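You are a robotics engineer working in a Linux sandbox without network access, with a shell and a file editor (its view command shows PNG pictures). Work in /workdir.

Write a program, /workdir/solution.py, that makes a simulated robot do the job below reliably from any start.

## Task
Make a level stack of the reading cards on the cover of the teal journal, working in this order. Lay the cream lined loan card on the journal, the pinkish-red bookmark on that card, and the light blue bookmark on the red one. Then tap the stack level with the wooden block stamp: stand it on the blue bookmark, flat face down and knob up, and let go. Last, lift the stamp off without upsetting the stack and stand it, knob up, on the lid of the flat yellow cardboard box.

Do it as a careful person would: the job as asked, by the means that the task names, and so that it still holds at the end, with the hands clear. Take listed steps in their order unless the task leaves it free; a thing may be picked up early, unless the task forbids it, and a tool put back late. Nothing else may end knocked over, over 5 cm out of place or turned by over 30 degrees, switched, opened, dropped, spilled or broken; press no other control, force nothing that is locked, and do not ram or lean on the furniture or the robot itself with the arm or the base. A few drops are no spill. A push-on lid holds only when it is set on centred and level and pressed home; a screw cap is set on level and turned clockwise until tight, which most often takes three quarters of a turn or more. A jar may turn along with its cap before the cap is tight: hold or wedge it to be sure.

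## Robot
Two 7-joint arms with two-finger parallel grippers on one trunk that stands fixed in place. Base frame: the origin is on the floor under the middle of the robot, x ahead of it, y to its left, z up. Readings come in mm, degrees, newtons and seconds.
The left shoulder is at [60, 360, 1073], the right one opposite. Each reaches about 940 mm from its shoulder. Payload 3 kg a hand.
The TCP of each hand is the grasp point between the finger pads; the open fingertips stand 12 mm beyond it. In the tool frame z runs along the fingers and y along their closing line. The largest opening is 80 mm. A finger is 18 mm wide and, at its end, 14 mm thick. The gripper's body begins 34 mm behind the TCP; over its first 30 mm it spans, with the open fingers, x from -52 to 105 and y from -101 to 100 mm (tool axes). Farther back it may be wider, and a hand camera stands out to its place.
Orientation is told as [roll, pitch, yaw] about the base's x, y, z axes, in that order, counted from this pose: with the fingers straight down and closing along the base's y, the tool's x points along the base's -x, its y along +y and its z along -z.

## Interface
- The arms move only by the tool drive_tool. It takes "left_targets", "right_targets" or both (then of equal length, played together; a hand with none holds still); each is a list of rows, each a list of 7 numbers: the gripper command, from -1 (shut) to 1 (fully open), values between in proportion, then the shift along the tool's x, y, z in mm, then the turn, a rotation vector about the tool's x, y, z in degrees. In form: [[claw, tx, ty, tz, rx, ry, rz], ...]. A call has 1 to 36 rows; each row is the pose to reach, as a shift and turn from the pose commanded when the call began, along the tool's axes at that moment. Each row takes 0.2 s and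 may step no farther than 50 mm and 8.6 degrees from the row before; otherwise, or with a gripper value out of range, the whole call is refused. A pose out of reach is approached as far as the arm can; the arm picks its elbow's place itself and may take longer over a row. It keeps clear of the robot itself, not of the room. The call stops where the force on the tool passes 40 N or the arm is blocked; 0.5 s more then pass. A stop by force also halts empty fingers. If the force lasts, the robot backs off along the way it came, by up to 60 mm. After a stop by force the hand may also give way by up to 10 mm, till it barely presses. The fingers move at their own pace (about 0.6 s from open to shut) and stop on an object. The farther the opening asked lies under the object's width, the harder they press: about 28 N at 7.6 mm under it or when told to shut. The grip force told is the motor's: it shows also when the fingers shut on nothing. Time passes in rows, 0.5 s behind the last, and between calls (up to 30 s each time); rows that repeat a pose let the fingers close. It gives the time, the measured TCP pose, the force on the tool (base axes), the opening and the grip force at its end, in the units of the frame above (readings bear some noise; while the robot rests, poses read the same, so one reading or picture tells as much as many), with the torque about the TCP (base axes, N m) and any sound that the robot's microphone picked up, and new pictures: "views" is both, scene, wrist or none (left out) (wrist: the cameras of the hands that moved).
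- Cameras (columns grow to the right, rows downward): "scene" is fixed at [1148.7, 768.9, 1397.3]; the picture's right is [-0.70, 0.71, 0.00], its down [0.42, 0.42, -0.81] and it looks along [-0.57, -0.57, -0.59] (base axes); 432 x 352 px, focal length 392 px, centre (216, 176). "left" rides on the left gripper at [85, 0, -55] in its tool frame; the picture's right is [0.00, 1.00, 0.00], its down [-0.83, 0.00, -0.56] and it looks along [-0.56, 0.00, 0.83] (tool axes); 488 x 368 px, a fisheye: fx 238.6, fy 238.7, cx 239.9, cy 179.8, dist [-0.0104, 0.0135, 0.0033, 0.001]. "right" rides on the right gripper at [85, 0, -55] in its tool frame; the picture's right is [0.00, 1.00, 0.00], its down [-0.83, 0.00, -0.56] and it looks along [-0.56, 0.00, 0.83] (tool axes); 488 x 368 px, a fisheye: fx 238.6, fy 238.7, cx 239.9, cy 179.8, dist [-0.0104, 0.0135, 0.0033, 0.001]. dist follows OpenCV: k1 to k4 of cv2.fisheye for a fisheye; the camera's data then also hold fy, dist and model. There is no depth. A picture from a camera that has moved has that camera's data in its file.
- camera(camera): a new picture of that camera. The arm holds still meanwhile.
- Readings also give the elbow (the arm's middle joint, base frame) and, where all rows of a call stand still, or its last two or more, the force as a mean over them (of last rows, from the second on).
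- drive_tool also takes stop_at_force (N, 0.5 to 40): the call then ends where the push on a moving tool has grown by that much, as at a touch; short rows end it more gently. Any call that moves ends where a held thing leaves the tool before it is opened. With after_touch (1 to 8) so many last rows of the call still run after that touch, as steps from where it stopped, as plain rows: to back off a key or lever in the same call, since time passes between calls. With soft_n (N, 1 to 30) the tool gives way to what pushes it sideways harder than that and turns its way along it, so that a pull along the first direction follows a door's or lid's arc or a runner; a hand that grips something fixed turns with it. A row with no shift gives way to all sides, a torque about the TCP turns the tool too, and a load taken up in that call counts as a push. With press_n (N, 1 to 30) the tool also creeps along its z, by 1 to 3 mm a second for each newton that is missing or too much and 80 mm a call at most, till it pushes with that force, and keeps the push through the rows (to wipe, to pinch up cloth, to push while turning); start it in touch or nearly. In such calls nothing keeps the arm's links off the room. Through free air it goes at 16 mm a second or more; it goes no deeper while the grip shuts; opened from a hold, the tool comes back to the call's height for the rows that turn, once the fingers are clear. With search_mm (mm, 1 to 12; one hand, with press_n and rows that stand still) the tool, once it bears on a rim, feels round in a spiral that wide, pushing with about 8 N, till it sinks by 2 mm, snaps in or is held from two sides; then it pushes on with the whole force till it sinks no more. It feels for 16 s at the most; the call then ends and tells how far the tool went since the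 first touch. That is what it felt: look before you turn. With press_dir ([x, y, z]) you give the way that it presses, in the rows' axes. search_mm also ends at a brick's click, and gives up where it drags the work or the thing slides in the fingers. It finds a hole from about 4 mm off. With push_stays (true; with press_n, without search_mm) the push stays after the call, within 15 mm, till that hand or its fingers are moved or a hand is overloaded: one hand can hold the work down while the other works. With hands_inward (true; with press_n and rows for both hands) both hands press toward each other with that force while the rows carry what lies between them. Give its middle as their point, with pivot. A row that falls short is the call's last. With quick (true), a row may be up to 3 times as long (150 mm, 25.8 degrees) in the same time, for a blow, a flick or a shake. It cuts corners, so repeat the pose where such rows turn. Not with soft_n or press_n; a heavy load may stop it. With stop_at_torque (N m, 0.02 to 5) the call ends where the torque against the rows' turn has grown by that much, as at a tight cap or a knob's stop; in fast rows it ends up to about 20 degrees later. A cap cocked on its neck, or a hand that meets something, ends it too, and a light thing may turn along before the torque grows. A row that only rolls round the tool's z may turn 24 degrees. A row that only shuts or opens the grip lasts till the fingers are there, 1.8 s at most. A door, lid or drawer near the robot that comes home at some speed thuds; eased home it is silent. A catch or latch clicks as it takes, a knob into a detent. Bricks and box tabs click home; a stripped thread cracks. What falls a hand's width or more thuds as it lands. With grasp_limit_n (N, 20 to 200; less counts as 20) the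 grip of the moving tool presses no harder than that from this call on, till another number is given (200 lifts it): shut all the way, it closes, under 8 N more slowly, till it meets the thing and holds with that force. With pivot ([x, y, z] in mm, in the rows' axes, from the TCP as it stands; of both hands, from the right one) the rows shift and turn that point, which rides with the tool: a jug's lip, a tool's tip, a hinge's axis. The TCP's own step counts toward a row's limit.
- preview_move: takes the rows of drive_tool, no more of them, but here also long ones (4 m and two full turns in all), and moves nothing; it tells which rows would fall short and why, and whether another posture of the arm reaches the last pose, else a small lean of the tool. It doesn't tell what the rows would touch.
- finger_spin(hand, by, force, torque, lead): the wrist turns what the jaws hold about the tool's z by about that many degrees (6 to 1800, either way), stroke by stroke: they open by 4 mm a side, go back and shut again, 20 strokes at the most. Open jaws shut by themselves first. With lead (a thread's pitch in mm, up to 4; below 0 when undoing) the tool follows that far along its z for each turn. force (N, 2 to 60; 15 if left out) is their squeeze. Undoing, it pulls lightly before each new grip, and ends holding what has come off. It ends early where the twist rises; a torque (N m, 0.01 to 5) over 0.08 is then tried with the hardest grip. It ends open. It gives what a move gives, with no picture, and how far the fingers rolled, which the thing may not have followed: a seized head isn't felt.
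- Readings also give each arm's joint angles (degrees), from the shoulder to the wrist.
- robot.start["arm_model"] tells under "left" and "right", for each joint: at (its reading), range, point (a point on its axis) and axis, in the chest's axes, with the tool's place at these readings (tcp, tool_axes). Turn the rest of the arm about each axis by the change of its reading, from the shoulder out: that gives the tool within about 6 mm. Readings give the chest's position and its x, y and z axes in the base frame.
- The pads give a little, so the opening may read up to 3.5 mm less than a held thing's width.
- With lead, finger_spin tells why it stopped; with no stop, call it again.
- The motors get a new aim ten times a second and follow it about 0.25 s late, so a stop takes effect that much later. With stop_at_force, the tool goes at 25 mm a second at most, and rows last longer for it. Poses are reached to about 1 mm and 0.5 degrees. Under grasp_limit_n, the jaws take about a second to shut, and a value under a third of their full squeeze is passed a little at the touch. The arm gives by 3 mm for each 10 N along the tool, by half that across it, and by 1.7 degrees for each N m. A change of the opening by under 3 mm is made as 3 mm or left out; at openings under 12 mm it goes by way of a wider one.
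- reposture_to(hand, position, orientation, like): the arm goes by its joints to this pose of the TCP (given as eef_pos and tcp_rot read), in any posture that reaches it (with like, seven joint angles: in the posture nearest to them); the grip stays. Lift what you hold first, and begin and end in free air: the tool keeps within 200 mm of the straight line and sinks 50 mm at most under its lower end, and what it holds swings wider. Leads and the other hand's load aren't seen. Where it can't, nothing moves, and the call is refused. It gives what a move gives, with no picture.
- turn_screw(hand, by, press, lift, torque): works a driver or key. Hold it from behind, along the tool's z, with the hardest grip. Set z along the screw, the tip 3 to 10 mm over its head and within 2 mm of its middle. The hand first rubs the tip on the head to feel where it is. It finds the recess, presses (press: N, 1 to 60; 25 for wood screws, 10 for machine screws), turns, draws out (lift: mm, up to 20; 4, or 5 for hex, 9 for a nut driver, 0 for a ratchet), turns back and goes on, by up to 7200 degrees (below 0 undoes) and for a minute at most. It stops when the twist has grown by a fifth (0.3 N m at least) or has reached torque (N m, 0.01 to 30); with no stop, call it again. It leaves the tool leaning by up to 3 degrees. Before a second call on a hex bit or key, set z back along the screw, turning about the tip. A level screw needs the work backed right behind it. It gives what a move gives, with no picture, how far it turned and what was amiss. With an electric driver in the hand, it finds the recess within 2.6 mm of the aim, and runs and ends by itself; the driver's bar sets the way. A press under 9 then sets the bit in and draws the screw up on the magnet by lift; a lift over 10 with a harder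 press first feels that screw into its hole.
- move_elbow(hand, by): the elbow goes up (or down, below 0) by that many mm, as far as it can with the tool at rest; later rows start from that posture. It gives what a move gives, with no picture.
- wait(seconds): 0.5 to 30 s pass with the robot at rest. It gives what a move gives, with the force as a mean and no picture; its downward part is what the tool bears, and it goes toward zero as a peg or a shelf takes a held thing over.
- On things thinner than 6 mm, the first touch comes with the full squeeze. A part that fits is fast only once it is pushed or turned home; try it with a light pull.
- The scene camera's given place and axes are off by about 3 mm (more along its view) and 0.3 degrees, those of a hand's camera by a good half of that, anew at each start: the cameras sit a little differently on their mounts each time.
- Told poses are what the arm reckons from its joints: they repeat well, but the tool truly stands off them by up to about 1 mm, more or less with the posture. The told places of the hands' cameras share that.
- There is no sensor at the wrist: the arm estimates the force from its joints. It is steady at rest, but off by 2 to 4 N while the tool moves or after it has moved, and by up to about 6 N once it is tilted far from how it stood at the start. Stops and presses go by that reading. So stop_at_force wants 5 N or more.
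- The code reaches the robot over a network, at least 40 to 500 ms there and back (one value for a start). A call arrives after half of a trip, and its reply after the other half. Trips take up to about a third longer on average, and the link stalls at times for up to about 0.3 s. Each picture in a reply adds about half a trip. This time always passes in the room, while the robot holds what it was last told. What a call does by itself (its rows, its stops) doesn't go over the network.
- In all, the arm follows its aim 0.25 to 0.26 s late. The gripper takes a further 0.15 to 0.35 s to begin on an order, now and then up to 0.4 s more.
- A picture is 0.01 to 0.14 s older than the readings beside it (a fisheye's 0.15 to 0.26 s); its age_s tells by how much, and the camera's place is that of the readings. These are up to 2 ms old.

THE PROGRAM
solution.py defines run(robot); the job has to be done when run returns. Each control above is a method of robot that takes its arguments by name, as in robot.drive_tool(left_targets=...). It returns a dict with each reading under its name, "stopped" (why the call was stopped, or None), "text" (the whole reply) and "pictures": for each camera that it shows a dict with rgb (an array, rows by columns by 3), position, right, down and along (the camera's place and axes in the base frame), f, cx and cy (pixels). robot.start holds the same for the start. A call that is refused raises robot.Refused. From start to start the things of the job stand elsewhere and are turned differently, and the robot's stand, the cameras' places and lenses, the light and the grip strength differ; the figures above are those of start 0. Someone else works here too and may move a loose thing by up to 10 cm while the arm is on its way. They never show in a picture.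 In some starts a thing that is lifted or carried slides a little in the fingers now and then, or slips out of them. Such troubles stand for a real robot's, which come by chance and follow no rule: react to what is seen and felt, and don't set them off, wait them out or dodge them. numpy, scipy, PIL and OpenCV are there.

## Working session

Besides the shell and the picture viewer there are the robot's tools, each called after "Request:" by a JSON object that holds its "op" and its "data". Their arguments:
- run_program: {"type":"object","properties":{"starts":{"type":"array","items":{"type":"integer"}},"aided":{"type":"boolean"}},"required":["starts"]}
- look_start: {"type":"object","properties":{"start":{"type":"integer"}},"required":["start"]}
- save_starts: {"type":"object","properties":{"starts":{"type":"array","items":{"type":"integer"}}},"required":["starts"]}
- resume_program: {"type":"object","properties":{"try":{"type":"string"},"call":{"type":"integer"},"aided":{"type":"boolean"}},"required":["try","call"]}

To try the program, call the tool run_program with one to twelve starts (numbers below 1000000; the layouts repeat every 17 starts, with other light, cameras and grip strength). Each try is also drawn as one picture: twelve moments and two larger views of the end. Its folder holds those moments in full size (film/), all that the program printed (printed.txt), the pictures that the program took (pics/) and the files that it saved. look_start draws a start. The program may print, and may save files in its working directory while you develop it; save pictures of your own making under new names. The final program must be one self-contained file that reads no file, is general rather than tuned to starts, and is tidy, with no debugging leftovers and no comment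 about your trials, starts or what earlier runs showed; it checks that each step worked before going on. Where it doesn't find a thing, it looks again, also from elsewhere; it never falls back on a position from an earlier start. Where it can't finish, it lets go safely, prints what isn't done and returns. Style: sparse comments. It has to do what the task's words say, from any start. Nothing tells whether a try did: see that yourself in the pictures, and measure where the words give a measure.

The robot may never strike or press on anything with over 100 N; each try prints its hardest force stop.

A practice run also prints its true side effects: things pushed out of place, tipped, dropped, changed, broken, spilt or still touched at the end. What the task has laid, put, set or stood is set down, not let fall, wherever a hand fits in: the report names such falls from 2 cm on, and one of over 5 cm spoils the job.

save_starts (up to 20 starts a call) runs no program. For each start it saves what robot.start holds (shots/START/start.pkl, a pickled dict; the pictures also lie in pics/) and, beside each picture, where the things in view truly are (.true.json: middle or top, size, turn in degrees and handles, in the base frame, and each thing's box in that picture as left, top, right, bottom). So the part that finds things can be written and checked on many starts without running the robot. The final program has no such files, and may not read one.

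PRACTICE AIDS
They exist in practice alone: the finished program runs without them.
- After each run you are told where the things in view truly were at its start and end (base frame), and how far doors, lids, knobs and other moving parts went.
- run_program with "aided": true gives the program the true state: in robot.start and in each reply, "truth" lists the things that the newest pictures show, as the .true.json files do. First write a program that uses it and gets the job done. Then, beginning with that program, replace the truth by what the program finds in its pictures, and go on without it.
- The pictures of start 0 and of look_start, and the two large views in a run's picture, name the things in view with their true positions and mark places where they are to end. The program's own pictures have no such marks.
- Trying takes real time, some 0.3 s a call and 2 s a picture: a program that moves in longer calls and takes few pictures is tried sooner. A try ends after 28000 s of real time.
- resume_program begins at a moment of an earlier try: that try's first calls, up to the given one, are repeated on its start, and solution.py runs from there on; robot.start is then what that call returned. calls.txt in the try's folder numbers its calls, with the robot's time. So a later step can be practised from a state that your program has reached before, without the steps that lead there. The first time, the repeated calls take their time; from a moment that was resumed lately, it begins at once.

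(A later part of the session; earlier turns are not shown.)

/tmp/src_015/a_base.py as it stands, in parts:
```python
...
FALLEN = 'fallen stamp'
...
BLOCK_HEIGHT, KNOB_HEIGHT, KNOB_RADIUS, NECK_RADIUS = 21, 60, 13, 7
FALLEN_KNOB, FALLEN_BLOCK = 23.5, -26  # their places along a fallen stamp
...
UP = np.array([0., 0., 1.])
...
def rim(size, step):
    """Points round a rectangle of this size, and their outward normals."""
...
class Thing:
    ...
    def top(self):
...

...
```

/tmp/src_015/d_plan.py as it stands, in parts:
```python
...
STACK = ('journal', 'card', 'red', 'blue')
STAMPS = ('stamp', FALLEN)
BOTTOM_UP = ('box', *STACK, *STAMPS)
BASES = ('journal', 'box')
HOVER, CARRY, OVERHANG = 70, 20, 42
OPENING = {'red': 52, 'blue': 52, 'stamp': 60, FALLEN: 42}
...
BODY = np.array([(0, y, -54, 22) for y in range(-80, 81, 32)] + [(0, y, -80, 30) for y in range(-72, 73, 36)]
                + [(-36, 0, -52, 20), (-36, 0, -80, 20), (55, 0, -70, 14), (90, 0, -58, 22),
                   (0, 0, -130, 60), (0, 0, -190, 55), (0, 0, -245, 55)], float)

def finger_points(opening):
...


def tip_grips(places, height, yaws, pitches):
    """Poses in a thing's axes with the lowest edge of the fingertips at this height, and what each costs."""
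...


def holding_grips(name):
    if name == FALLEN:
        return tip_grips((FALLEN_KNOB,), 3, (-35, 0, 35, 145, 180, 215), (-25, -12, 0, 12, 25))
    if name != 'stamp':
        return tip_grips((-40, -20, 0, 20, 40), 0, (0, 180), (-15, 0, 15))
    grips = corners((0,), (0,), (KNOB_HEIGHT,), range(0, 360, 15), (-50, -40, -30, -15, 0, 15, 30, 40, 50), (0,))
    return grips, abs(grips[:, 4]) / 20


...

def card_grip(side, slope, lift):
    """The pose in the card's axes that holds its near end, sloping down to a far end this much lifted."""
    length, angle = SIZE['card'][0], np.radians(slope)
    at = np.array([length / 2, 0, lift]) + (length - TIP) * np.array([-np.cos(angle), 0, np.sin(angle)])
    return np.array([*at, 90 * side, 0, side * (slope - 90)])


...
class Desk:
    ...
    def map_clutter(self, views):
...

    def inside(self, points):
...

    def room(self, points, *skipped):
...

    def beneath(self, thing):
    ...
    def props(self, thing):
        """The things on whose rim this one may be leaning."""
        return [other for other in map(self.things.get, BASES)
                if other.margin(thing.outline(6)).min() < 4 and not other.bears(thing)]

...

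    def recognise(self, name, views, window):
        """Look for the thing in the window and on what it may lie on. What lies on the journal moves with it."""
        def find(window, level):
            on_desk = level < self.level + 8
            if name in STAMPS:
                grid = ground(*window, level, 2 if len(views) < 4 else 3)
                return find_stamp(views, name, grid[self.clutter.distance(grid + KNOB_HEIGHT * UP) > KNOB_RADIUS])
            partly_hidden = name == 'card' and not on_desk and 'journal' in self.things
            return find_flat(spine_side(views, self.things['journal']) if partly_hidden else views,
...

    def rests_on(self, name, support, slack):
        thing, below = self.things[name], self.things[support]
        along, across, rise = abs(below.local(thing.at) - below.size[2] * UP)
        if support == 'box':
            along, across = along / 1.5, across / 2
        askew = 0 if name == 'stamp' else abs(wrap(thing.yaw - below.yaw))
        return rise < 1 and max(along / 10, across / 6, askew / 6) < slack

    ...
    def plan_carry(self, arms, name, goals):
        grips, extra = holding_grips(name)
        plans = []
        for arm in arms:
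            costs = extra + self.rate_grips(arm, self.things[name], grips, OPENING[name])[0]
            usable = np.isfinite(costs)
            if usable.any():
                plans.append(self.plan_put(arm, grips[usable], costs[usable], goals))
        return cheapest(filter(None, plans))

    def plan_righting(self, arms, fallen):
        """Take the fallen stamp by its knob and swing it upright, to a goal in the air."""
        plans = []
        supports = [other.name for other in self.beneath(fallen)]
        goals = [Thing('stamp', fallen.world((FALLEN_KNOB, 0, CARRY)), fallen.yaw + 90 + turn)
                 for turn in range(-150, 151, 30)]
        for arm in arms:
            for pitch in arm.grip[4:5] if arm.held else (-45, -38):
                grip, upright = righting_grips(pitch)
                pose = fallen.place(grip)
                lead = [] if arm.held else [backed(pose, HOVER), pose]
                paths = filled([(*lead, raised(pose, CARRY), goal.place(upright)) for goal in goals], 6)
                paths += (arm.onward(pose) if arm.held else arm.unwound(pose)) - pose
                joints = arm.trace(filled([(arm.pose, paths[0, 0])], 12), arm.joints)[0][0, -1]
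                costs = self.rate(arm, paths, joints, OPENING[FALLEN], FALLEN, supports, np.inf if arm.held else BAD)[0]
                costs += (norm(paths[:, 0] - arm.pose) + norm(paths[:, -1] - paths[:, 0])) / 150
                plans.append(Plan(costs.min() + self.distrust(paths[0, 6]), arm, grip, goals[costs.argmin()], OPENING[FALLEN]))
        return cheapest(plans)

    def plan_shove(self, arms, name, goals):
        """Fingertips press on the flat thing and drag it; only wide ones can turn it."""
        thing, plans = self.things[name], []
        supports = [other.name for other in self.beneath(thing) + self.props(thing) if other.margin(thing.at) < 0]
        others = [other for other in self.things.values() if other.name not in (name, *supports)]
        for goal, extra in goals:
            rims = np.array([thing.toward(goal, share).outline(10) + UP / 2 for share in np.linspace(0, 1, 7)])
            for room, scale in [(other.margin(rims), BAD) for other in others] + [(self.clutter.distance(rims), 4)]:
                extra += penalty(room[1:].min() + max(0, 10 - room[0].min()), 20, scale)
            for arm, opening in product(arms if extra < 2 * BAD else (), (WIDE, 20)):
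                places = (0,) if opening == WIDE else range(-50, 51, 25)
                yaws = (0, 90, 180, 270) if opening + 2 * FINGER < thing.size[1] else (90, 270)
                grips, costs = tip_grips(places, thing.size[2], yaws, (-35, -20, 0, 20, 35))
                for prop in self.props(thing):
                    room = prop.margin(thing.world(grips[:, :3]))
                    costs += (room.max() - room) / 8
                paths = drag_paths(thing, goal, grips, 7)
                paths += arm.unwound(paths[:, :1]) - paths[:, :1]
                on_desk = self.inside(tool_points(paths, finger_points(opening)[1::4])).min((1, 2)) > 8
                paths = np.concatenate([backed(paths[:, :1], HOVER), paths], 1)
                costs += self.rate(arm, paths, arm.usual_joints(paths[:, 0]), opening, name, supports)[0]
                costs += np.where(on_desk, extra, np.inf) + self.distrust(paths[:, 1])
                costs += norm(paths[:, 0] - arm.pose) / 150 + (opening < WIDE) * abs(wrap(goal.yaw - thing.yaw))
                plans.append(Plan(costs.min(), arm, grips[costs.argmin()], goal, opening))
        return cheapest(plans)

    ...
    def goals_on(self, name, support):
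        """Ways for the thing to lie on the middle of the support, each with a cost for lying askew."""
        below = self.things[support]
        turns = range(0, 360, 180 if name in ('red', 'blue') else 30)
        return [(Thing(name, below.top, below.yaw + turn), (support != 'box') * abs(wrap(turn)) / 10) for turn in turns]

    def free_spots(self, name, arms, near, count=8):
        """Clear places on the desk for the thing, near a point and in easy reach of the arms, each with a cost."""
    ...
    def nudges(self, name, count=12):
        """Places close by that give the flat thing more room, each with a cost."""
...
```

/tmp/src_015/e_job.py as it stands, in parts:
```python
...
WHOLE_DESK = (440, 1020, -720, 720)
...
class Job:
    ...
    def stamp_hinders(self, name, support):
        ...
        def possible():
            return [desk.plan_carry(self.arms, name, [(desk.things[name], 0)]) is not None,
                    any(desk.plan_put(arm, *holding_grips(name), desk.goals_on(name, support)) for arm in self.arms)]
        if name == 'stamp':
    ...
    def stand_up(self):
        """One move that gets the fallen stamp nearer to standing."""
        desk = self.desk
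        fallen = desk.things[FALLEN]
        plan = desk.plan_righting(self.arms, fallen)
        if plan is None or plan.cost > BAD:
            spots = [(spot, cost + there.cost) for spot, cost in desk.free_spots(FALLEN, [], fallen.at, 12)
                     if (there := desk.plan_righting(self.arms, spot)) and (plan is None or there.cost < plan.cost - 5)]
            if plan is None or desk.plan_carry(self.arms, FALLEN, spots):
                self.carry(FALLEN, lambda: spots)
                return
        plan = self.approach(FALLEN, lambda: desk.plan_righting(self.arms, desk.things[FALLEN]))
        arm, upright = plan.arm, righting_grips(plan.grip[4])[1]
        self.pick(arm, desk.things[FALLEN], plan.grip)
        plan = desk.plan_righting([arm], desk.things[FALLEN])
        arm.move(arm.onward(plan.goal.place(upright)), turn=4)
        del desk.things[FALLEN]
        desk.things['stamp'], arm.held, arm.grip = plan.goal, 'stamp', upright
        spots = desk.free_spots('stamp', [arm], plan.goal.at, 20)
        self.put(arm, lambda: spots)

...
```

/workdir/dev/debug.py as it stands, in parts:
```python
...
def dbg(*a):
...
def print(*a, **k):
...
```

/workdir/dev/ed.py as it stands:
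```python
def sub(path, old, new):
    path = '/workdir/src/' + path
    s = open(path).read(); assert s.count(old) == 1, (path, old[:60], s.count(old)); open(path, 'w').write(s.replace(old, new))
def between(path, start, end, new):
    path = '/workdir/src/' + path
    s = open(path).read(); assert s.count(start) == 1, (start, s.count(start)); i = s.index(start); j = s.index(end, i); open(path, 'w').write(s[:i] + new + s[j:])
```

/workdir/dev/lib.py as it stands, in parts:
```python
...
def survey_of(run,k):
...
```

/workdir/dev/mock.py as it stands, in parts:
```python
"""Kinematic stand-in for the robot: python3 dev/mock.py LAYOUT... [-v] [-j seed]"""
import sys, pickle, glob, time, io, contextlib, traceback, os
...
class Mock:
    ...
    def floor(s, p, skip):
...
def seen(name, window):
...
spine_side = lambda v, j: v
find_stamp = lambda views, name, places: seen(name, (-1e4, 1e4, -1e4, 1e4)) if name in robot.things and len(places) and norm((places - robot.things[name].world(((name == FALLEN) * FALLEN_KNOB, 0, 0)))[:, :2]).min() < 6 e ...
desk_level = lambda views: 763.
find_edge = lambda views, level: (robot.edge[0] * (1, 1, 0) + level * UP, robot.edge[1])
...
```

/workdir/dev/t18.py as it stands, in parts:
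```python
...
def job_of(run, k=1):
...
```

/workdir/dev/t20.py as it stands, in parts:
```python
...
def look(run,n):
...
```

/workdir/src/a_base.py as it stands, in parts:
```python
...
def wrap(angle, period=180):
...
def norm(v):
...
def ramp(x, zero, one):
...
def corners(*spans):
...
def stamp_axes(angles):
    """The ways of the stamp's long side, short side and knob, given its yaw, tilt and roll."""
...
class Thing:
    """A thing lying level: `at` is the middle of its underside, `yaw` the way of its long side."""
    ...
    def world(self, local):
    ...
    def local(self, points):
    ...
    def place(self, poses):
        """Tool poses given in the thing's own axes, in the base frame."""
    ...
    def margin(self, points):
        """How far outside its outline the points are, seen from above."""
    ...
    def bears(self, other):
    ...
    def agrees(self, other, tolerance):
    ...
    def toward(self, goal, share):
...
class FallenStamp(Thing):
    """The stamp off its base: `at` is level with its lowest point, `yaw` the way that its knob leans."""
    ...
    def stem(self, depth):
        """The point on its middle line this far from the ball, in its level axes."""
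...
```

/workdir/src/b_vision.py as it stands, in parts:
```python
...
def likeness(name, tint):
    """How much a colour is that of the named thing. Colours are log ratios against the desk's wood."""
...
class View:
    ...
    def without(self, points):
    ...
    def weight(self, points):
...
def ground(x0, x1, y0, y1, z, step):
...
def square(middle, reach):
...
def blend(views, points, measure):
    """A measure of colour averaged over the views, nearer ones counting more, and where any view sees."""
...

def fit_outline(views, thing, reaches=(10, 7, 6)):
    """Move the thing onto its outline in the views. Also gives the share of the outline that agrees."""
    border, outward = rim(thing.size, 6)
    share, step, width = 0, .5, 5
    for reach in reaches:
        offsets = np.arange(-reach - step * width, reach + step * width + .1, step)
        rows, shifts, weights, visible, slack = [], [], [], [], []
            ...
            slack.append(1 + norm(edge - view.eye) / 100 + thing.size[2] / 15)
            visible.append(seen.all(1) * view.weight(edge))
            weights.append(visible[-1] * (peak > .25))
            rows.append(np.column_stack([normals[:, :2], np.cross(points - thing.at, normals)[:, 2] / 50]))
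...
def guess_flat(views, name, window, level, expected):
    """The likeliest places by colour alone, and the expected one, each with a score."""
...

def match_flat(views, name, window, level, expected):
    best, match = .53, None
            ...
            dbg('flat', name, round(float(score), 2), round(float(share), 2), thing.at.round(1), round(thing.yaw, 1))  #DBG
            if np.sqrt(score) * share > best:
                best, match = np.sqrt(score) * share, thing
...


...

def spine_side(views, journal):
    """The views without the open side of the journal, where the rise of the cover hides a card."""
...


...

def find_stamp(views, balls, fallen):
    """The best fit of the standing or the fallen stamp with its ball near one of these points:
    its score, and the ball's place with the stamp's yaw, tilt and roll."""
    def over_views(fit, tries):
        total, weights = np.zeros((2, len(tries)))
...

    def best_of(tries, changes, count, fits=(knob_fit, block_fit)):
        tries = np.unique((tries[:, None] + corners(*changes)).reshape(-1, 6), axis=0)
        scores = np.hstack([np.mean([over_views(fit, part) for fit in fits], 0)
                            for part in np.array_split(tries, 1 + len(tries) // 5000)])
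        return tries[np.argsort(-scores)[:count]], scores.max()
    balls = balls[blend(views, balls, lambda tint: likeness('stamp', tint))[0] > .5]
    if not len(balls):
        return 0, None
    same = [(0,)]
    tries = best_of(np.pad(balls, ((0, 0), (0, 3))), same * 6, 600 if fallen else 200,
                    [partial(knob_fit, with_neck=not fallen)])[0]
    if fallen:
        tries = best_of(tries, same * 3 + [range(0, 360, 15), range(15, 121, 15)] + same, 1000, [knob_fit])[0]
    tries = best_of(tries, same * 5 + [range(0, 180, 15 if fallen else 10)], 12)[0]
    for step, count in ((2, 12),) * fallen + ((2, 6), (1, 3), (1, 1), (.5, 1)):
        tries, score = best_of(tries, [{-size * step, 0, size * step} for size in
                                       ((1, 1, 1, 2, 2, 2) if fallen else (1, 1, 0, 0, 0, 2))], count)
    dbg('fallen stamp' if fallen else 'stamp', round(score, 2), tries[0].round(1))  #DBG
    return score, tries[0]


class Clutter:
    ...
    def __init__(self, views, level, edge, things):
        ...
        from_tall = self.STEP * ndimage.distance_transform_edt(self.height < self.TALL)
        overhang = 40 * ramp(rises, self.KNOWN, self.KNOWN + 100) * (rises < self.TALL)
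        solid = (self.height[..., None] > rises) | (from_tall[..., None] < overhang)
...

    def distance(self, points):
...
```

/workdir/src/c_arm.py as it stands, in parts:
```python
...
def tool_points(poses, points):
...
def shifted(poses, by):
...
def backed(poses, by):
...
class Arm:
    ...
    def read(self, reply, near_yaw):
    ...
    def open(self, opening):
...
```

```bash
cd /workdir && python3 - <<'EOF'
import sys; sys.path.insert(0,'dev')
from ed import *
between('b_vision.py','def find_stamp(','    def over_views','''def find_stamp(views, balls, possible=None):
    """The best fit of the stamp with its ball near one of these points: its score, and the ball's place with
    the stamp's yaw, tilt and roll. It stands, unless a test is given for the poses in which it may have fallen."""
''')
between('b_vision.py','    def best_of(tries, changes','    dbg(\'fallen stamp\'','''    def best_of(tries, changes, count, fits=(knob_fit, block_fit)):
        tries = np.unique((tries[:, None] + corners(*changes)).reshape(-1, 6), axis=0)
        if fallen and knob_fit in fits:
            tries = tries[possible(tries)]
        scores = np.hstack([np.mean([over_views(fit, tries[i:i + 5000]) for fit in fits], 0)
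                            for i in range(0, len(tries), 5000)] + [[]])
        return tries[np.argsort(-scores)[:count]], scores.max(initial=0)
    fallen, same = possible is not None, [(0,)]
    if len(balls):
        balls = balls[blend(views, balls, lambda tint: likeness('stamp', tint))[0] > .5]
    tries = best_of(np.pad(balls, ((0, 0), (0, 3))), same * 6, 1000 if fallen else 200,
                    [partial(knob_fit, with_neck=not fallen)])[0]
    if fallen:
        tries = best_of(tries, same * 3 + [range(0, 360, 15), range(15, 121, 15)] + same, 1000, [knob_fit])[0]
    tries = best_of(tries, same * 5 + [range(0, 180, 15 if fallen else 10)], 12)[0]
    for step, count in ((2, 12),) * fallen + ((2, 6), (1, 3), (1, 1), (.5, 1)):
        tries, score = best_of(tries, [sorted({-size * step, 0, size * step}) for size in
                                       ((1, 1, 1, 2, 2, 2) if fallen else (1, 1, 0, 0, 0, 2))], count)
''')
sub('b_vision.py',"tries[0].round(1))  #DBG\n    return score, tries[0]","tries.ravel().round(1))  #DBG\n    return score, tries.ravel()")
between('d_plan.py','    def recognise(self','    def rests_on(','''    def floor(self, points, reach=0):
        """The height of the desk under the points, or of what lies flat on it within this reach."""
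        heights = np.full(points.shape[:-1], self.level)
        for thing in self.things.values():
            if thing.name not in STAMPS:
                heights = np.maximum(heights, thing.top[2] * (thing.margin(points) < reach))
        return heights

    def could_rest(self, poses):
        """Whether a stamp in these poses has its ball or its block down on something, and neither inside it."""
        ball = poses[:, :3]
        block = ball - (KNOB_HEIGHT - BLOCK[2] / 2) * stamp_axes(poses[:, 3:])[:, 2]
        over_edge = self.inside(ball) < 0
        return (((ball[:, 2] > self.floor(ball, -5) + 9) | over_edge) & (block[:, 2] > self.floor(block, -5) + 8)
                & ((ball[:, 2] < self.floor(ball, 13) + 17) | (block[:, 2] < self.floor(block) + 34)))

    def recognise_stamp(self, views, window):
        """Look for the stamp standing, and for a fallen one near where it was or where something went wrong."""
        def remoteness(points):
            return np.min([norm((points - place[:3])[..., :2]) for place in [known.at, *self.mishaps]], 0)
        known, close = self.things.get('stamp') or self.things.get(FALLEN), len(views) == 1
        grid = ground(*window, self.level, 2 if close else 3)
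        grid = grid[self.clutter.distance(grid + KNOB_HEIGHT * UP) > KNOB_RADIUS]
        grid[:, 2] = self.floor(grid)
        score, pose = find_stamp(views, grid + KNOB_HEIGHT * UP)
        if known and score:
            score -= .08 * ramp(remoteness(pose[:3]), 130, 230)
        stamp = Thing('stamp', pose[:3] - KNOB_HEIGHT * UP, pose[5]) if score > (.4 if close else .35) else None
        if known and score < .55:
            grid = grid[remoteness(grid) < 170][::1 + close]
            other, pose = find_stamp(views, np.vstack([grid + rise * UP for rise in range(-7, 70, 5)]), self.could_rest)
            if other > max(1.15 * score, .52 if close else .3) and abs(pose[4]) > 17:
                stamp = FallenStamp(pose[:3], *pose[3:])
                error = stamp.at[2] - self.floor(stamp.at)
                stamp = FallenStamp(pose[:3] - (abs(error) < 7) * error * UP, *pose[3:])
        if stamp is None:
            return False
        if known and known.name == stamp.name == 'stamp':
            stamp.yaw = known.yaw + wrap(stamp.yaw - known.yaw)
            if close and norm(stamp.at - known.at) < 13:
                # A low view tells little about how far off it stands.
                sight = views[0].eye - stamp.top
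                stamp.at[:2] = known.toward(stamp, (sight[2] / norm(sight)) ** 2).at[:2]
        if known:
            del self.things[known.name]
        self.things[stamp.name] = stamp
        return True

    def recognise(self, name, views, window):
        """Look for the thing in the window and on what it may lie on. What lies on the journal moves with it."""
        def find(window, level, roll=0):
            partly_hidden = name == 'card' and level > self.level + 8 and 'journal' in self.things
            thing = find_flat(spine_side(views, self.things['journal']) if partly_hidden else views,
                              name, window, level, known, roll)
            return thing if thing and (not roll or self.props(thing)) else None
        if name in STAMPS:
            return self.recognise_stamp(views, window)
        known = self.things.get(name)
        if 'stamp' in self.things:
            stamp = self.things['stamp']
            outline = np.vstack([corners((-.5, .5), (-.5, .5), (0, .3)), corners((-.2, .2), (-.4, .4), (1,))])
            views = [view.without(stamp.world(outline * stamp.size)) for view in views]
        bases = [self.things[base] for base in BASES if base in self.things and name not in BASES]
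        places = [(window, self.level)] + [(square(base.at, 80), base.top[2]) for base in bases]
        if name in BOOKMARKS:
            places += [(square(base.at, 110), self.level, roll) for roll in (35, 60) for base in bases]
        if known and known.at[2] > self.level + 1:
            places.insert(0, (square(known.at, 50), known.at[2]))
        thing = next(filter(None, (find(*place) for place in places)), None)
        if thing is None:
            return False
        level = max([self.level] + [other.top[2] for other in self.beneath(thing)])
        if abs(level - thing.at[2]) > 2:
            thing = find(square(thing.at, 50), level) or thing
        thing.at[2] = level
        if known:
            thing.yaw = known.yaw + wrap(thing.yaw - known.yaw)
        for rider in self.things.values():
            if name == 'journal' and known and rider.at[2] > known.top[2] - 1 and known.bears(rider):
                rider.at, rider.yaw = thing.world(known.local(rider.at)), rider.yaw + thing.yaw - known.yaw
        self.things[name] = thing
        return True

''')
sub('d_plan.py',"STAMPS = ('stamp', FALLEN)\n","BOOKMARKS, STAMPS = ('red', 'blue'), ('stamp', FALLEN)\n")
sub('d_plan.py',"name in ('red', 'blue') else 30","name in BOOKMARKS else 30")
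sub('d_plan.py',"""        return [other for other in map(self.things.get, BASES)
                if other.margin(""","""        return [other for other in map(self.things.get, BASES)
                if other and other.margin(""")
sub('b_vision.py','''def fit_outline(views, thing, reaches=(10, 7, 6)):
    """Move the thing onto its outline in the views. Also gives the share of the outline that agrees."""
    border, outward = rim(thing.size, 6)
    share, step, width = 0, .5, 5
    for reach in reaches:''','''def fit_outline(views, thing, roll=0):
    """Move the thing, rolled up onto a long edge by this much, onto its outline in the views.
    Also gives the share of the outline that agrees."""
    border, outward = rim(thing.size, 6)
    turn = Rotation.from_euler('x', roll, degrees=True)
    border = turn.apply(border)
    border[:, 2] -= border[:, 2].min()
    share, step, width = 0, .5, 5
    for reach in (10, 7, 6):''')
sub('b_vision.py','''            visible.append(seen.all(1) * view.weight(edge))
''','''            face_on = not roll or thing.local(view.eye) @ turn.apply(UP) > .3 * norm(view.eye - thing.at)
            visible.append(seen.all(1) * view.weight(edge) * face_on)
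''')
between('b_vision.py','def match_flat(','def spine_side','''def match_flat(views, name, window, level, expected, rolls=(0,)):
    best, match = .53, None
    for (score, guess), roll in product(guess_flat(views, name, window, level, expected), rolls):
        if score > .42 - abs(roll) / 400:
            thing, share = fit_outline(views, guess, roll)
            dbg('flat', name, round(float(score), 2), round(float(share), 2), thing.at.round(1), round(thing.yaw, 1), roll or '')  #DBG
            if np.sqrt(score + abs(roll) / 400) * share > best:
                best, match = np.sqrt(score + abs(roll) / 400) * share, thing
    return match


def find_flat(views, name, window, level, expected=None, roll=0):
    """The flat thing that lies at this level somewhere in the window (x0, x1, y0, y1), or None.
    Glare may spoil some of the views, so two single ones that agree will also do."""
    thing = match_flat(views, name, window, level, expected, {roll, -roll})
    if thing or roll or len(views) == 1:
        return thing
    singles = [(view, match_flat([view], name, window, level, expected)) for view in views]
    for (view, one), (other_view, other) in combinations(singles, 2):
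        if one and other and one.agrees(other, 8):
            return fit_outline([view, other_view], one)[0]
    return None


''')
sub('b_vision.py','''        if score > .42 - abs(roll) / 400:
''','''        score += abs(roll) / 400
        if score > .42:
''')
s=open('src/b_vision.py').read().replace('np.sqrt(score + abs(roll) / 400)','np.sqrt(score)'); open('src/b_vision.py','w').write(s)
# overhangs and the hand's shape
sub('b_vision.py','overhang = 40 * ramp(rises, self.KNOWN, self.KNOWN + 100) * (rises < self.TALL)','overhang = 55 * ramp(rises, 60, 120) * (rises < self.TALL)')
sub('d_plan.py','''(55, 0, -70, 14), (90, 0, -58, 22),
                   (0, 0, -130, 60),''','''(55, 0, -70, 14), (90, -12, -58, 22), (90, 12, -58, 22),
                   (0, 65, -125, 35), (0, 0, -130, 60),''')
between('d_plan.py','def holding_grips(','def card_grip(','''def holding_grips(thing):
    if thing.name in BOOKMARKS:
        return tip_grips((-40, -20, 0, 20, 40), 0, (0, 180), (-15, 0, 15))
    if thing.name == 'stamp':
        grips = corners((0,), (0,), (KNOB_HEIGHT,), range(0, 360, 15), (-50, -40, -30, -15, 0, 15, 30, 40, 50), (0,))
        return grips, abs(grips[:, 4]) / 20
    grips, costs = [], []
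    for depth, yaws in ((0, (-35, 0, 35, 145, 180, 215)), (24, (0, 180)), (49, (0, 180))):
        along, _, height = thing.stem(depth)
        grips.append(tip_grips((along,), height - 10, yaws, (-25, -12, 0, 12, 25))[0])
        costs.append(depth / 25 + abs(grips[-1][:, 4]) / 8)
    grips = np.vstack(grips)
    parts = np.vstack([BODY, np.pad(finger_points(OPENING[FALLEN]), ((0, 0), (0, 1)))])
    free = (thing.distance(tool_points(thing.place(grips), parts[:, :3])) - parts[:, 3]).min(1) > 3
    return grips[free], np.hstack(costs)[free]


def righting_grips(fallen, pitch):
    """One hold on the knob, in the axes of the stamp while it lies and once it is swung near enough upright."""
    lying = (*fallen.stem(0) + UP, 0, pitch, 0)
    return backed(np.array([lying, (0, 0, KNOB_HEIGHT, -90, pitch + min(fallen.tilt, 90), 0)]), 4)


''')
sub('d_plan.py','grips, extra = holding_grips(name)','grips, extra = holding_grips(self.things[name])')
sub('e_job.py','*holding_grips(name)','*holding_grips(desk.things[name])')
sub('d_plan.py','''        goals = [Thing('stamp', fallen.world((FALLEN_KNOB, 0, CARRY)), fallen.yaw + 90 + turn)
                 for turn in range(-150, 151, 30)]
        for arm in arms:
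            for pitch in arm.grip[4:5] if arm.held else (-45, -38):
                grip, upright = righting_grips(pitch)
''','''        over = np.array([*fallen.ball[:2], self.floor(fallen.ball, 60) + CARRY])
        goals = [Thing('stamp', over, fallen.yaw + 90 + turn) for turn in range(-150, 151, 30)]
        for arm in arms:
            for pitch in arm.grip[4:5] if arm.held else np.array([0, 7]) - min(fallen.tilt, 90) / 2:
                grip, upright = righting_grips(fallen, pitch)
''')
sub('e_job.py','righting_grips(plan.grip[4])[1]','righting_grips(desk.things[FALLEN], plan.grip[4])[1]')
# drag grips off the middle line of a leaning bookmark
sub('d_plan.py','''                for prop in self.props(thing):
''','''                for prop in self.props(thing)[:1]:
                    grips, costs = np.vstack([shifted(grips, (0, y, 0)) for y in (-6, 0, 6)]), np.tile(costs, 3)
''')
sub('d_plan.py','costs += (room.max() - room) / 8','costs += (room.max() - room) / 8 + abs(grips[:, 1]) / 6')
EOF
cat > dev/t21.py <<'EOF'
__name__='x'
exec(open('/workdir/dev/t18.py').read())
log=[]; dbg=lambda *a: log.append(a)
def show(name):
    print('   ',' | '.join(' '.join(str(np.round(x).astype(int)) if isinstance(x,np.ndarray) else str(x) for x in a) for a in log if name in a[0] or (a[0]=='flat' and a[1]==name and a[2]**.5*a[3]>.53))); log.clear()
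def brief(p): return p and (p.arm.side,round(float(p.cost),1),p.grip.round().tolist(),p.goal.at.round().tolist())
def case(run,ks,slip,name='stamp',stack=3):
    job=job_of(run); d=job.desk; log.clear()
    for i in range(1,stack+1): d.things[STACK[i]]=Thing(STACK[i],d.things[STACK[i-1]].top,d.things['journal'].yaw)
    d.mishaps.append(np.array([*slip,860,0,0,0.])); T=deepcopy(d.things)
    for k in ks:
        d.things=deepcopy(T); V,S=survey_of(run,k); t0=time.time()
        ok=d.recognise(name,V,WHOLE_DESK); print(run,k,ok,FALLEN in d.things,'%.0fs'%(time.time()-t0)); show(name)
        if k==ks[0] and ok:
            d.map_clutter(V+[S])
            if FALLEN in d.things:
                f=d.things[FALLEN]; print('    right',brief(d.plan_righting(job.arms,f)),'carry',brief(d.plan_carry(job.arms,FALLEN,d.free_spots(FALLEN,[],f.at,12))))
            elif name!='stamp': print('    shove',brief(d.plan_shove(job.arms,name,d.nudges(name))))
if len(sys.argv)>1: exec(sys.argv[1])
EOF
export OMP_NUM_THREADS=1; (python3 dev/t21.py 'case("015_start47",[2,3],(613,21)); case("015_start55",[3,4,5],(656,-275)); case("015_start58",[2],(688,-193))' > /tmp/a.txt 2>&1 & python3 dev/t21.py 'case("015_start45",[2,3,4],(634,205),"blue",2); case("012_start43",[5,6,7],(655,-259))' > /tmp/b.txt 2>&1; wait); cat /tmp/a.txt /tmp/b.txt | cut -c1-250
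```

```text
015_start47 2 True True 20s
    stamp 0.26 [ 893 -184  820    0    0   14] | fallen stamp 0.53 [484  28 758 189 115  85]
    right ('left', 5.8, [26.0, 0.0, 17.0, 0.0, -38.0, 0.0], [484.0, 28.0, 780.0]) carry ('left', 9.0, [23.0, 0.0, 15.0, 145.0, 0.0, 0.0], [572.0, 32.0, 760.0])
015_start47 3 True True 18s
    stamp 0.34 [ 894 -164  820    0    0    3] | fallen stamp 0.52 [484  28 758 190 118  90]
015_start55 3 True True 29s
    stamp 0.29 [ 870 -222  820    0    0    3] | fallen stamp 0.41 [ 705 -340  770  295  111    0]
    right None carry ('right', 8.7, [-22.0, 0.0, 33.0, 180.0, 0.0, 0.0], [648.0, -264.0, 760.0])
015_start55 4 True True 24s
    stamp 0.26 [ 892 -328  820    0    0    5] | fallen stamp 0.38 [ 704 -339  770  295  111   -2]
015_start55 5 True True 21s
    stamp 0.3 [ 882 -169  820    0    0    4] | fallen stamp 0.38 [ 706 -338  770  297  111    2]
015_start58 2 True True 21s
    stamp 0.28 [ 894 -154  820    0    0    7] | fallen stamp 0.35 [ 592 -105  774  144   89   90]
    right ('right', 5.3, [26.0, -0.0, 19.0, 0.0, -38.0, 0.0], [592.0, -105.0, 780.0]) carry ('right', 7.5, [23.0, 0.0, 17.0, 180.0, 0.0, 0.0], [604.0, -120.0, 760.0])
015_start45 2 True False 7s
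    flat blue 0.71 0.69 [632 175 760] 12.2  | flat blue 0.54 0.85 [864  26 760] 113.9  | flat blue 0.56 0.98 [631 175 760] 16.3 35
    shove ('left', 13.5, [0.0, -6.0, 15.0, 270.0, 0.0, 0.0], [622.0, 120.0, 760.0])
015_start45 3 True False 5s
    flat blue 0.55 0.94 [861  20 760] 122.7  | flat blue 0.52 0.97 [631 174 760] 16.5 35
015_start45 4 True False 8s
    flat blue 0.79 0.95 [630 175 760] 17.5  | flat blue 0.55 0.89 [860  22 760] 119.4  | flat blue 0.78 0.74 [632 174 778] 19.0  | flat blue 0.6 0.99 [631 174 760] 16.1 35
012_start43 5 True True 27s
    stamp 0.25 [581 707 820   0   0  96] | fallen stamp 0.42 [ 754 -266  772  336   92   91]
    right None carry ('right', 8.3, [-0.0, 0.0, 16.0, 0.0, 0.0, 0.0], [719.0, -276.0, 760.0])
012_start43 6 False False 23s
    stamp 0.24 [ 882 -420  820    0    0   -1] | fallen stamp 0.3 [ 746 -272  773  330   98   82]
012_start43 7 True True 25s
    stamp 0.26 [584 647 820   0   0  84] | fallen stamp 0.44 [ 756 -266  770  336   91   93]
```

```bash
cd /workdir; cat > dev/t22.py <<'EOF'
import sys; pattern=sys.argv[1]; sys.argv=sys.argv[:1]
exec(open('/workdir/dev/t21.py').read())
import re,os
for f in sorted(glob.glob(f'/workdir/runs/{pattern}/log.txt')):
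    run=f.split('/')[-2]; job=job_of(run); d=job.desk; seen=set(); T=deepcopy(d.things); out=['%.2f'%[a for a in log if a[0]=='stamp'][-1][1]]
    for l in open(f):
        m=re.match(r'\[(\d+) \d+s\] (fallen )?stamp (0\.\d+) \[(.*)\]',l)
        if not(m and float(m[3])>.36 and m[1] not in seen and os.path.exists(f'/workdir/runs/{run}/look{int(m[1]):03d}.pkl')): continue
        seen.add(m[1]); p=np.array(m[4].split(),float); d.things=deepcopy(T); log.clear()
        if float(m[3])>.62 and not m[2]: continue
        for i in range(1,4): d.things[STACK[i]]=Thing(STACK[i],d.things[STACK[i-1]].top,d.things['journal'].yaw)
        d.things['stamp']=Thing('stamp',p[:3].copy(),p[3])
        ok=d.recognise('stamp',[look(run,m[1])[0]],square(p,130))
        out.append(f"{m[1]}{'F' if m[2] else ''}:{'none' if not ok else 'FALLEN%.0f'%d.things[FALLEN].tilt if FALLEN in d.things else ''}"+'/'.join('%.2f'%a[1] for a in log))
    print(run[-10:],*out,flush=True)
EOF
export OMP_NUM_THREADS=1; (python3 dev/t22.py '01[34]*' > /tmp/a.txt 2>&1 & python3 dev/t22.py '015*' > /tmp/b.txt 2>&1; wait); cat /tmp/a.txt /tmp/b.txt | cut -c1-330
```

```text
13_start39 0.55 140:0.57
13_start41 0.57
13_start43 0.42 172:0.57
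13_start44 0.43 161:FALLEN320.45/0.52
13_start45 0.55
13_start46 0.56 206:0.61
13_start47 0.45
13_start48 0.52 152:0.51/0.53
13_start49 0.47 122:0.55 142:0.52/0.60
13_start50 0.49 154:0.64
13_start51 0.54
13_start52 0.47 218:0.63
14_start10 0.53 183F:FALLEN970.39/0.72 198:none0.37/0.57
14_start11 0.53 111:0.56 162F:FALLEN950.40/0.73
14_start12 0.54 145F:FALLEN960.36/0.77 160:0.55/0.65
14_start15 0.44
014_start3 0.49 170F:FALLEN950.37/0.79
014_start6 0.47 106:0.54/0.47 119:0.57 156F:FALLEN930.38/0.78
014_start7 0.55 135F:FALLEN900.28/0.59 148F:FALLEN900.34/0.56 150F:FALLEN910.42/0.73
014_start8 0.52 120:0.56 133:0.53/0.52 148:0.55/0.58
15_start45 0.55
15_start47 0.45 137:0.53/0.55 154:0.50/0.51 190:none0.26/0.43 226:none0.37/0.43 235:none0.31/0.46 242:none0.37/0.44 251:none0.29/0.37 258:none0.37/0.44 397:none0.36/0.47
15_start53 0.53 125:0.56 127:0.58 140:0.56 156:0.51/0.67
15_start54 0.54 162:0.61
15_start55 0.53 108:0.52/0.51
15_start56 0.52 179:0.55/0.56 199:0.58
15_start57 0.43 110:0.61 123:0.64 142:0.64
15_start58 0.40 131:0.56 173F:FALLEN970.38/0.70 188:0.46/0.53 190:0.48/0.45 203:0.52/0.57
15_start62 0.50 134:0.56
15_start64 0.47 137:0.64 152:0.55
15_start65 0.49 150:0.46/0.50 151:0.48/0.49 199:0.59
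15_start67 0.54
```

```bash
cd /workdir && python3 - <<'EOF'
import sys; sys.path.insert(0,'dev')
from ed import *
between('d_plan.py',"            if other > max(1.15","        if stamp is None:","""            if other > max(1.3 * score, .51 if close else .3):
                ball, (yaw, tilt, roll) = pose[:3], pose[3:]
                lowest = FallenStamp(ball, yaw, tilt, roll).at
                error = lowest[2] - self.floor(lowest)
                stamp = FallenStamp(ball - (abs(error) < 7) * error * UP, yaw, tilt, roll)
                if abs(tilt) < 17:
                    stamp = Thing('stamp', np.array([*ball[:2], self.floor(ball)]), yaw + roll)
""")
s=open('dev/mock.py').read()
a=s.index('find_stamp = lambda'); b=s.index('desk_level = lambda')
s=s[:a]+'''def find_stamp(views, balls, possible=None):
    name = FALLEN if possible else 'stamp'
    if name not in robot.things or not len(balls): return 0, np.zeros(0)
    t = seen(name, (-1e4, 1e4, -1e4, 1e4)); ball = t.world((FALLEN_KNOB, 0, 14) if possible else (0, 0, 60))
    if norm((balls - ball)[:, :2]).min() > 6: return 0, np.zeros(0)
    return .7, np.array([*ball, t.yaw, 90, 90] if possible else [*balls[norm(balls - ball).argmin()], 0, 0, t.yaw])
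'''+s[b:]
open('dev/mock.py','w').write(s)
EOF
dev/build.sh; dev/all.sh | cut -c1-150
```

```text
1632 solution.py
0 calls 21 pics 11 sim 18s cpu 0s margin 31 |  | []
/workdir/src/e_job.py", line 103, in chart
    self.take_stock(views, overview)
    ~~~~~~~~~~~~~~~^^^^^^^^^^^^^^^^^
  File "/workdir/src/e_job.py", line 108, in take_stock
    if not (desk.buried(name) or desk.recognise(name, views, WHOLE_DESK)
                                 ~~~~~~~~~~~~~~^^^^^^^^^^^^^^^^^^^^^^^^^
  File "/workdir/src/d_plan.py", line 193, in recognise
    thing = next(filter(None, (find(*place) for place in places)), None)
  File "/workdir/src/d_plan.py", line 193, in <genexpr>
    thing = next(filter(None, (find(*place) for place in places)), None)
                               ~~~~^^^^^^^^
  File "/workdir/src/d_plan.py", line 177, in find
    thing = find_flat(spine_side(views, self.things['journal']) if partly_hidden else views,
                      name, window, level, known, roll)
TypeError: <lambda>() takes from 4 to 5 positional arguments but 6 were given


1 calls 21 pics 11 sim 18s cpu 0s margin 31 |  | []
/workdir/src/e_job.py", line 103, in chart
    self.take_stock(views, overview)
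    ~~~~~~~~~~~~~~~^^^^^^^^^^^^^^^^^
  File "/workdir/src/e_job.py", line 108, in take_stock
    if not (desk.buried(name) or desk.recognise(name, views, WHOLE_DESK)
                                 ~~~~~~~~~~~~~~^^^^^^^^^^^^^^^^^^^^^^^^^
  File "/workdir/src/d_plan.py", line 193, in recognise
    thing = next(filter(None, (find(*place) for place in places)), None)
  File "/workdir/src/d_plan.py", line 193, in <genexpr>
    thing = next(filter(None, (find(*place) for place in places)), None)
                               ~~~~^^^^^^^^
  File "/workdir/src/d_plan.py", line 177, in find
    thing = find_flat(spine_side(views, self.things['journal']) if partly_hidden else views,
                      name, window, level, known, roll)
TypeError: <lambda>() takes from 4 to 5 positional arguments but 6 were given


2 calls 21 pics 11 sim 18s cpu 0s margin 31 |  | []
/workdir/src/e_job.py", line 103, in chart
    self.take_stock(views, overview)
    ~~~~~~~~~~~~~~~^^^^^^^^^^^^^^^^^
  File "/workdir/src/e_job.py", line 108, in take_stock
    if not (desk.buried(name) or desk.recognise(name, views, WHOLE_DESK)
                                 ~~~~~~~~~~~~~~^^^^^^^^^^^^^^^^^^^^^^^^^
  File "/workdir/src/d_plan.py", line 193, in recognise
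    thing = next(filter(None, (find(*place) for place in places)), None)
  File "/workdir/src/d_plan.py", line 193, in <genexpr>
    thing = next(filter(None, (find(*place) for place in places)), None)
                               ~~~~^^^^^^^^
  File "/workdir/src/d_plan.py", line 177, in find
    thing = find_flat(spine_side(views, self.things['journal']) if partly_hidden else views,
                      name, window, level, known, roll)
TypeError: <lambda>() takes from 4 to 5 positional arguments but 6 were given


3 calls 21 pics 11 sim 18s cpu 0s margin 31 |  | []
/workdir/src/e_job.py", line 103, in chart
    self.take_stock(views, overview)
    ~~~~~~~~~~~~~~~^^^^^^^^^^^^^^^^^
  File "/workdir/src/e_job.py", line 108, in take_stock
    if not (desk.buried(name) or desk.recognise(name, views, WHOLE_DESK)
                                 ~~~~~~~~~~~~~~^^^^^^^^^^^^^^^^^^^^^^^^^
  File "/workdir/src/d_plan.py", line 193, in recognise
    thing = next(filter(None, (find(*place) for place in places)), None)
  File "/workdir/src/d_plan.py", line 193, in <genexpr>
    thing = next(filter(None, (find(*place) for place in places)), None)
                               ~~~~^^^^^^^^
  File "/workdir/src/d_plan.py", line 177, in find
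    thing = find_flat(spine_side(views, self.things['journal']) if partly_hidden else views,
                      name, window, level, known, roll)
TypeError: <lambda>() takes from 4 to 5 positional arguments but 6 were given


4 calls 21 pics 11 sim 18s cpu 0s margin 31 |  | []
/workdir/src/e_job.py", line 103, in chart
    self.take_stock(views, overview)
    ~~~~~~~~~~~~~~~^^^^^^^^^^^^^^^^^
  File "/workdir/src/e_job.py", line 108, in take_stock
    if not (desk.buried(name) or desk.recognise(name, views, WHOLE_DESK)
                                 ~~~~~~~~~~~~~~^^^^^^^^^^^^^^^^^^^^^^^^^
  File "/workdir/src/d_plan.py", line 193, in recognise
    thing = next(filter(None, (find(*place) for place in places)), None)
  File "/workdir/src/d_plan.py", line 193, in <genexpr>
    thing = next(filter(None, (find(*place) for place in places)), None)
                               ~~~~^^^^^^^^
  File "/workdir/src/d_plan.py", line 177, in find
    thing = find_flat(spine_side(views, self.things['journal']) if partly_hidden else views,
                      name, window, level, known, roll)
TypeError: <lambda>() takes from 4 to 5 positional arguments but 6 were given


5 calls 21 pics 11 sim 18s cpu 0s margin 31 |  | []
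/workdir/src/e_job.py", line 103, in chart
    self.take_stock(views, overview)
    ~~~~~~~~~~~~~~~^^^^^^^^^^^^^^^^^
  File "/workdir/src/e_job.py", line 108, in take_stock
    if not (desk.buried(name) or desk.recognise(name, views, WHOLE_DESK)
                                 ~~~~~~~~~~~~~~^^^^^^^^^^^^^^^^^^^^^^^^^
  File "/workdir/src/d_plan.py", line 193, in recognise
    thing = next(filter(None, (find(*place) for place in places)), None)
  File "/workdir/src/d_plan.py", line 193, in <genexpr>
    thing = next(filter(None, (find(*place) for place in places)), None)
                               ~~~~^^^^^^^^
  File "/workdir/src/d_plan.py", line 177, in find
    thing = find_flat(spine_side(views, self.things['journal']) if partly_hidden else views,
                      name, window, level, known, roll)
TypeError: <lambda>() takes from 4 to 5 positional arguments but 6 were given


6 calls 21 pics 11 sim 18s cpu 0s margin 31 |  | []
/workdir/src/e_job.py", line 103, in chart
    self.take_stock(views, overview)
    ~~~~~~~~~~~~~~~^^^^^^^^^^^^^^^^^
  File "/workdir/src/e_job.py", line 108, in take_stock
    if not (desk.buried(name) or desk.recognise(name, views, WHOLE_DESK)
                                 ~~~~~~~~~~~~~~^^^^^^^^^^^^^^^^^^^^^^^^^
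  File "/workdir/src/d_plan.py", line 193, in recognise
    thing = next(filter(None, (find(*place) for place in places)), None)
  File "/workdir/src/d_plan.py", line 193, in <genexpr>
    thing = next(filter(None, (find(*place) for place in places)), None)
                               ~~~~^^^^^^^^
  File "/workdir/src/d_plan.py", line 177, in find
    thing = find_flat(spine_side(views, self.things['journal']) if partly_hidden else views,
                      name, window, level, known, roll)
TypeError: <lambda>() takes from 4 to 5 positional arguments but 6 were given


7 calls 21 pics 11 sim 18s cpu 0s margin 31 |  | []
/workdir/src/e_job.py", line 103, in chart
    self.take_stock(views, overview)
    ~~~~~~~~~~~~~~~^^^^^^^^^^^^^^^^^
  File "/workdir/src/e_job.py", line 108, in take_stock
    if not (desk.buried(name) or desk.recognise(name, views, WHOLE_DESK)
                                 ~~~~~~~~~~~~~~^^^^^^^^^^^^^^^^^^^^^^^^^
  File "/workdir/src/d_plan.py", line 193, in recognise
    thing = next(filter(None, (find(*place) for place in places)), None)
  File "/workdir/src/d_plan.py", line 193, in <genexpr>
    thing = next(filter(None, (find(*place) for place in places)), None)
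                               ~~~~^^^^^^^^
  File "/workdir/src/d_plan.py", line 177, in find
    thing = find_flat(spine_side(views, self.things['journal']) if partly_hidden else views,
                      name, window, level, known, roll)
TypeError: <lambda>() takes from 4 to 5 positional arguments but 6 were given


8 calls 21 pics 11 sim 19s cpu 0s margin 31 |  | []
/workdir/src/e_job.py", line 103, in chart
    self.take_stock(views, overview)
    ~~~~~~~~~~~~~~~^^^^^^^^^^^^^^^^^
  File "/workdir/src/e_job.py", line 108, in take_stock
    if not (desk.buried(name) or desk.recognise(name, views, WHOLE_DESK)
                                 ~~~~~~~~~~~~~~^^^^^^^^^^^^^^^^^^^^^^^^^
  File "/workdir/src/d_plan.py", line 193, in recognise
    thing = next(filter(None, (find(*place) for place in places)), None)
  File "/workdir/src/d_plan.py", line 193, in <genexpr>
    thing = next(filter(None, (find(*place) for place in places)), None)
                               ~~~~^^^^^^^^
  File "/workdir/src/d_plan.py", line 177, in find
    thing = find_flat(spine_side(views, self.things['journal']) if partly_hidden else views,
                      name, window, level, known, roll)
TypeError: <lambda>() takes from 4 to 5 positional arguments but 6 were given


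9 calls 21 pics 11 sim 18s cpu 0s margin 31 |  | []
/workdir/src/e_job.py", line 103, in chart
    self.take_stock(views, overview)
    ~~~~~~~~~~~~~~~^^^^^^^^^^^^^^^^^
  File "/workdir/src/e_job.py", line 108, in take_stock
    if not (desk.buried(name) or desk.recognise(name, views, WHOLE_DESK)
                                 ~~~~~~~~~~~~~~^^^^^^^^^^^^^^^^^^^^^^^^^
  File "/workdir/src/d_plan.py", line 193, in recognise
    thing = next(filter(None, (find(*place) for place in places)), None)
  File "/workdir/src/d_plan.py", line 193, in <genexpr>
    thing = next(filter(None, (find(*place) for place in places)), None)
                               ~~~~^^^^^^^^
  File "/workdir/src/d_plan.py", line 177, in find
    thing = find_flat(spine_side(views, self.things['journal']) if partly_hidden else views,
                      name, window, level, known, roll)
TypeError: <lambda>() takes from 4 to 5 positional arguments but 6 were given


10 calls 21 pics 11 sim 18s cpu 0s margin 31 |  | []
/workdir/src/e_job.py", line 103, in chart
    self.take_stock(views, overview)
    ~~~~~~~~~~~~~~~^^^^^^^^^^^^^^^^^
  File "/workdir/src/e_job.py", line 108, in take_stock
    if not (desk.buried(name) or desk.recognise(name, views, WHOLE_DESK)
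                                 ~~~~~~~~~~~~~~^^^^^^^^^^^^^^^^^^^^^^^^^
  File "/workdir/src/d_plan.py", line 193, in recognise
    thing = next(filter(None, (find(*place) for place in places)), None)
  File "/workdir/src/d_plan.py", line 193, in <genexpr>
    thing = next(filter(None, (find(*place) for place in places)), None)
                               ~~~~^^^^^^^^
  File "/workdir/src/d_plan.py", line 177, in find
    thing = find_flat(spine_side(views, self.things['journal']) if partly_hidden else views,
                      name, window, level, known, roll)
TypeError: <lambda>() takes from 4 to 5 positional arguments but 6 were given


11 calls 21 pics 11 sim 19s cpu 0s margin 31 |  | []
/workdir/src/e_job.py", line 103, in chart
    self.take_stock(views, overview)
    ~~~~~~~~~~~~~~~^^^^^^^^^^^^^^^^^
  File "/workdir/src/e_job.py", line 108, in take_stock
    if not (desk.buried(name) or desk.recognise(name, views, WHOLE_DESK)
                                 ~~~~~~~~~~~~~~^^^^^^^^^^^^^^^^^^^^^^^^^
  File "/workdir/src/d_plan.py", line 193, in recognise
    thing = next(filter(None, (find(*place) for place in places)), None)
  File "/workdir/src/d_plan.py", line 193, in <genexpr>
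    thing = next(filter(None, (find(*place) for place in places)), None)
                               ~~~~^^^^^^^^
  File "/workdir/src/d_plan.py", line 177, in find
    thing = find_flat(spine_side(views, self.things['journal']) if partly_hidden else views,
                      name, window, level, known, roll)
TypeError: <lambda>() takes from 4 to 5 positional arguments but 6 were given


12 calls 21 pics 11 sim 19s cpu 0s margin 31 |  | []
/workdir/src/e_job.py", line 103, in chart
    self.take_stock(views, overview)
    ~~~~~~~~~~~~~~~^^^^^^^^^^^^^^^^^
  File "/workdir/src/e_job.py", line 108, in take_stock
    if not (desk.buried(name) or desk.recognise(name, views, WHOLE_DESK)
                                 ~~~~~~~~~~~~~~^^^^^^^^^^^^^^^^^^^^^^^^^
  File "/workdir/src/d_plan.py", line 193, in recognise
    thing = next(filter(None, (find(*place) for place in places)), None)
  File "/workdir/src/d_plan.py", line 193, in <genexpr>
    thing = next(filter(None, (find(*place) for place in places)), None)
                               ~~~~^^^^^^^^
  File "/workdir/src/d_plan.py", line 177, in find
    thing = find_flat(spine_side(views, self.things['journal']) if partly_hidden else views,
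                      name, window, level, known, roll)
TypeError: <lambda>() takes from 4 to 5 positional arguments but 6 were given


13 calls 21 pics 11 sim 19s cpu 0s margin 31 |  | []
/workdir/src/e_job.py", line 103, in chart
    self.take_stock(views, overview)
    ~~~~~~~~~~~~~~~^^^^^^^^^^^^^^^^^
  File "/workdir/src/e_job.py", line 108, in take_stock
    if not (desk.buried(name) or desk.recognise(name, views, WHOLE_DESK)
                                 ~~~~~~~~~~~~~~^^^^^^^^^^^^^^^^^^^^^^^^^
  File "/workdir/src/d_plan.py", line 193, in recognise
    thing = next(filter(None, (find(*place) for place in places)), None)
  File "/workdir/src/d_plan.py", line 193, in <genexpr>
    thing = next(filter(None, (find(*place) for place in places)), None)
                               ~~~~^^^^^^^^
  File "/workdir/src/d_plan.py", line 177, in find
    thing = find_flat(spine_side(views, self.things['journal']) if partly_hidden else views,
                      name, window, level, known, roll)
TypeError: <lambda>() takes from 4 to 5 positional arguments but 6 were given


14 calls 21 pics 11 sim 18s cpu 0s margin 31 |  | []
/workdir/src/e_job.py", line 103, in chart
    self.take_stock(views, overview)
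    ~~~~~~~~~~~~~~~^^^^^^^^^^^^^^^^^
  File "/workdir/src/e_job.py", line 108, in take_stock
    if not (desk.buried(name) or desk.recognise(name, views, WHOLE_DESK)
                                 ~~~~~~~~~~~~~~^^^^^^^^^^^^^^^^^^^^^^^^^
  File "/workdir/src/d_plan.py", line 193, in recognise
    thing = next(filter(None, (find(*place) for place in places)), None)
  File "/workdir/src/d_plan.py", line 193, in <genexpr>
    thing = next(filter(None, (find(*place) for place in places)), None)
                               ~~~~^^^^^^^^
  File "/workdir/src/d_plan.py", line 177, in find
    thing = find_flat(spine_side(views, self.things['journal']) if partly_hidden else views,
                      name, window, level, known, roll)
TypeError: <lambda>() takes from 4 to 5 positional arguments but 6 were given


15 calls 21 pics 11 sim 18s cpu 0s margin 31 |  | []
/workdir/src/e_job.py", line 103, in chart
    self.take_stock(views, overview)
    ~~~~~~~~~~~~~~~^^^^^^^^^^^^^^^^^
  File "/workdir/src/e_job.py", line 108, in take_stock
    if not (desk.buried(name) or desk.recognise(name, views, WHOLE_DESK)
                                 ~~~~~~~~~~~~~~^^^^^^^^^^^^^^^^^^^^^^^^^
  File "/workdir/src/d_plan.py", line 193, in recognise
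    thing = next(filter(None, (find(*place) for place in places)), None)
  File "/workdir/src/d_plan.py", line 193, in <genexpr>
    thing = next(filter(None, (find(*place) for place in places)), None)
                               ~~~~^^^^^^^^
  File "/workdir/src/d_plan.py", line 177, in find
    thing = find_flat(spine_side(views, self.things['journal']) if partly_hidden else views,
                      name, window, level, known, roll)
TypeError: <lambda>() takes from 4 to 5 positional arguments but 6 were given


16 calls 21 pics 11 sim 18s cpu 0s margin 31 |  | []
/workdir/src/e_job.py", line 103, in chart
    self.take_stock(views, overview)
    ~~~~~~~~~~~~~~~^^^^^^^^^^^^^^^^^
  File "/workdir/src/e_job.py", line 108, in take_stock
    if not (desk.buried(name) or desk.recognise(name, views, WHOLE_DESK)
                                 ~~~~~~~~~~~~~~^^^^^^^^^^^^^^^^^^^^^^^^^
  File "/workdir/src/d_plan.py", line 193, in recognise
    thing = next(filter(None, (find(*place) for place in places)), None)
  File "/workdir/src/d_plan.py", line 193, in <genexpr>
    thing = next(filter(None, (find(*place) for place in places)), None)
                               ~~~~^^^^^^^^
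  File "/workdir/src/d_plan.py", line 177, in find
    thing = find_flat(spine_side(views, self.things['journal']) if partly_hidden else views,
                      name, window, level, known, roll)
TypeError: <lambda>() takes from 4 to 5 positional arguments but 6 were given
```

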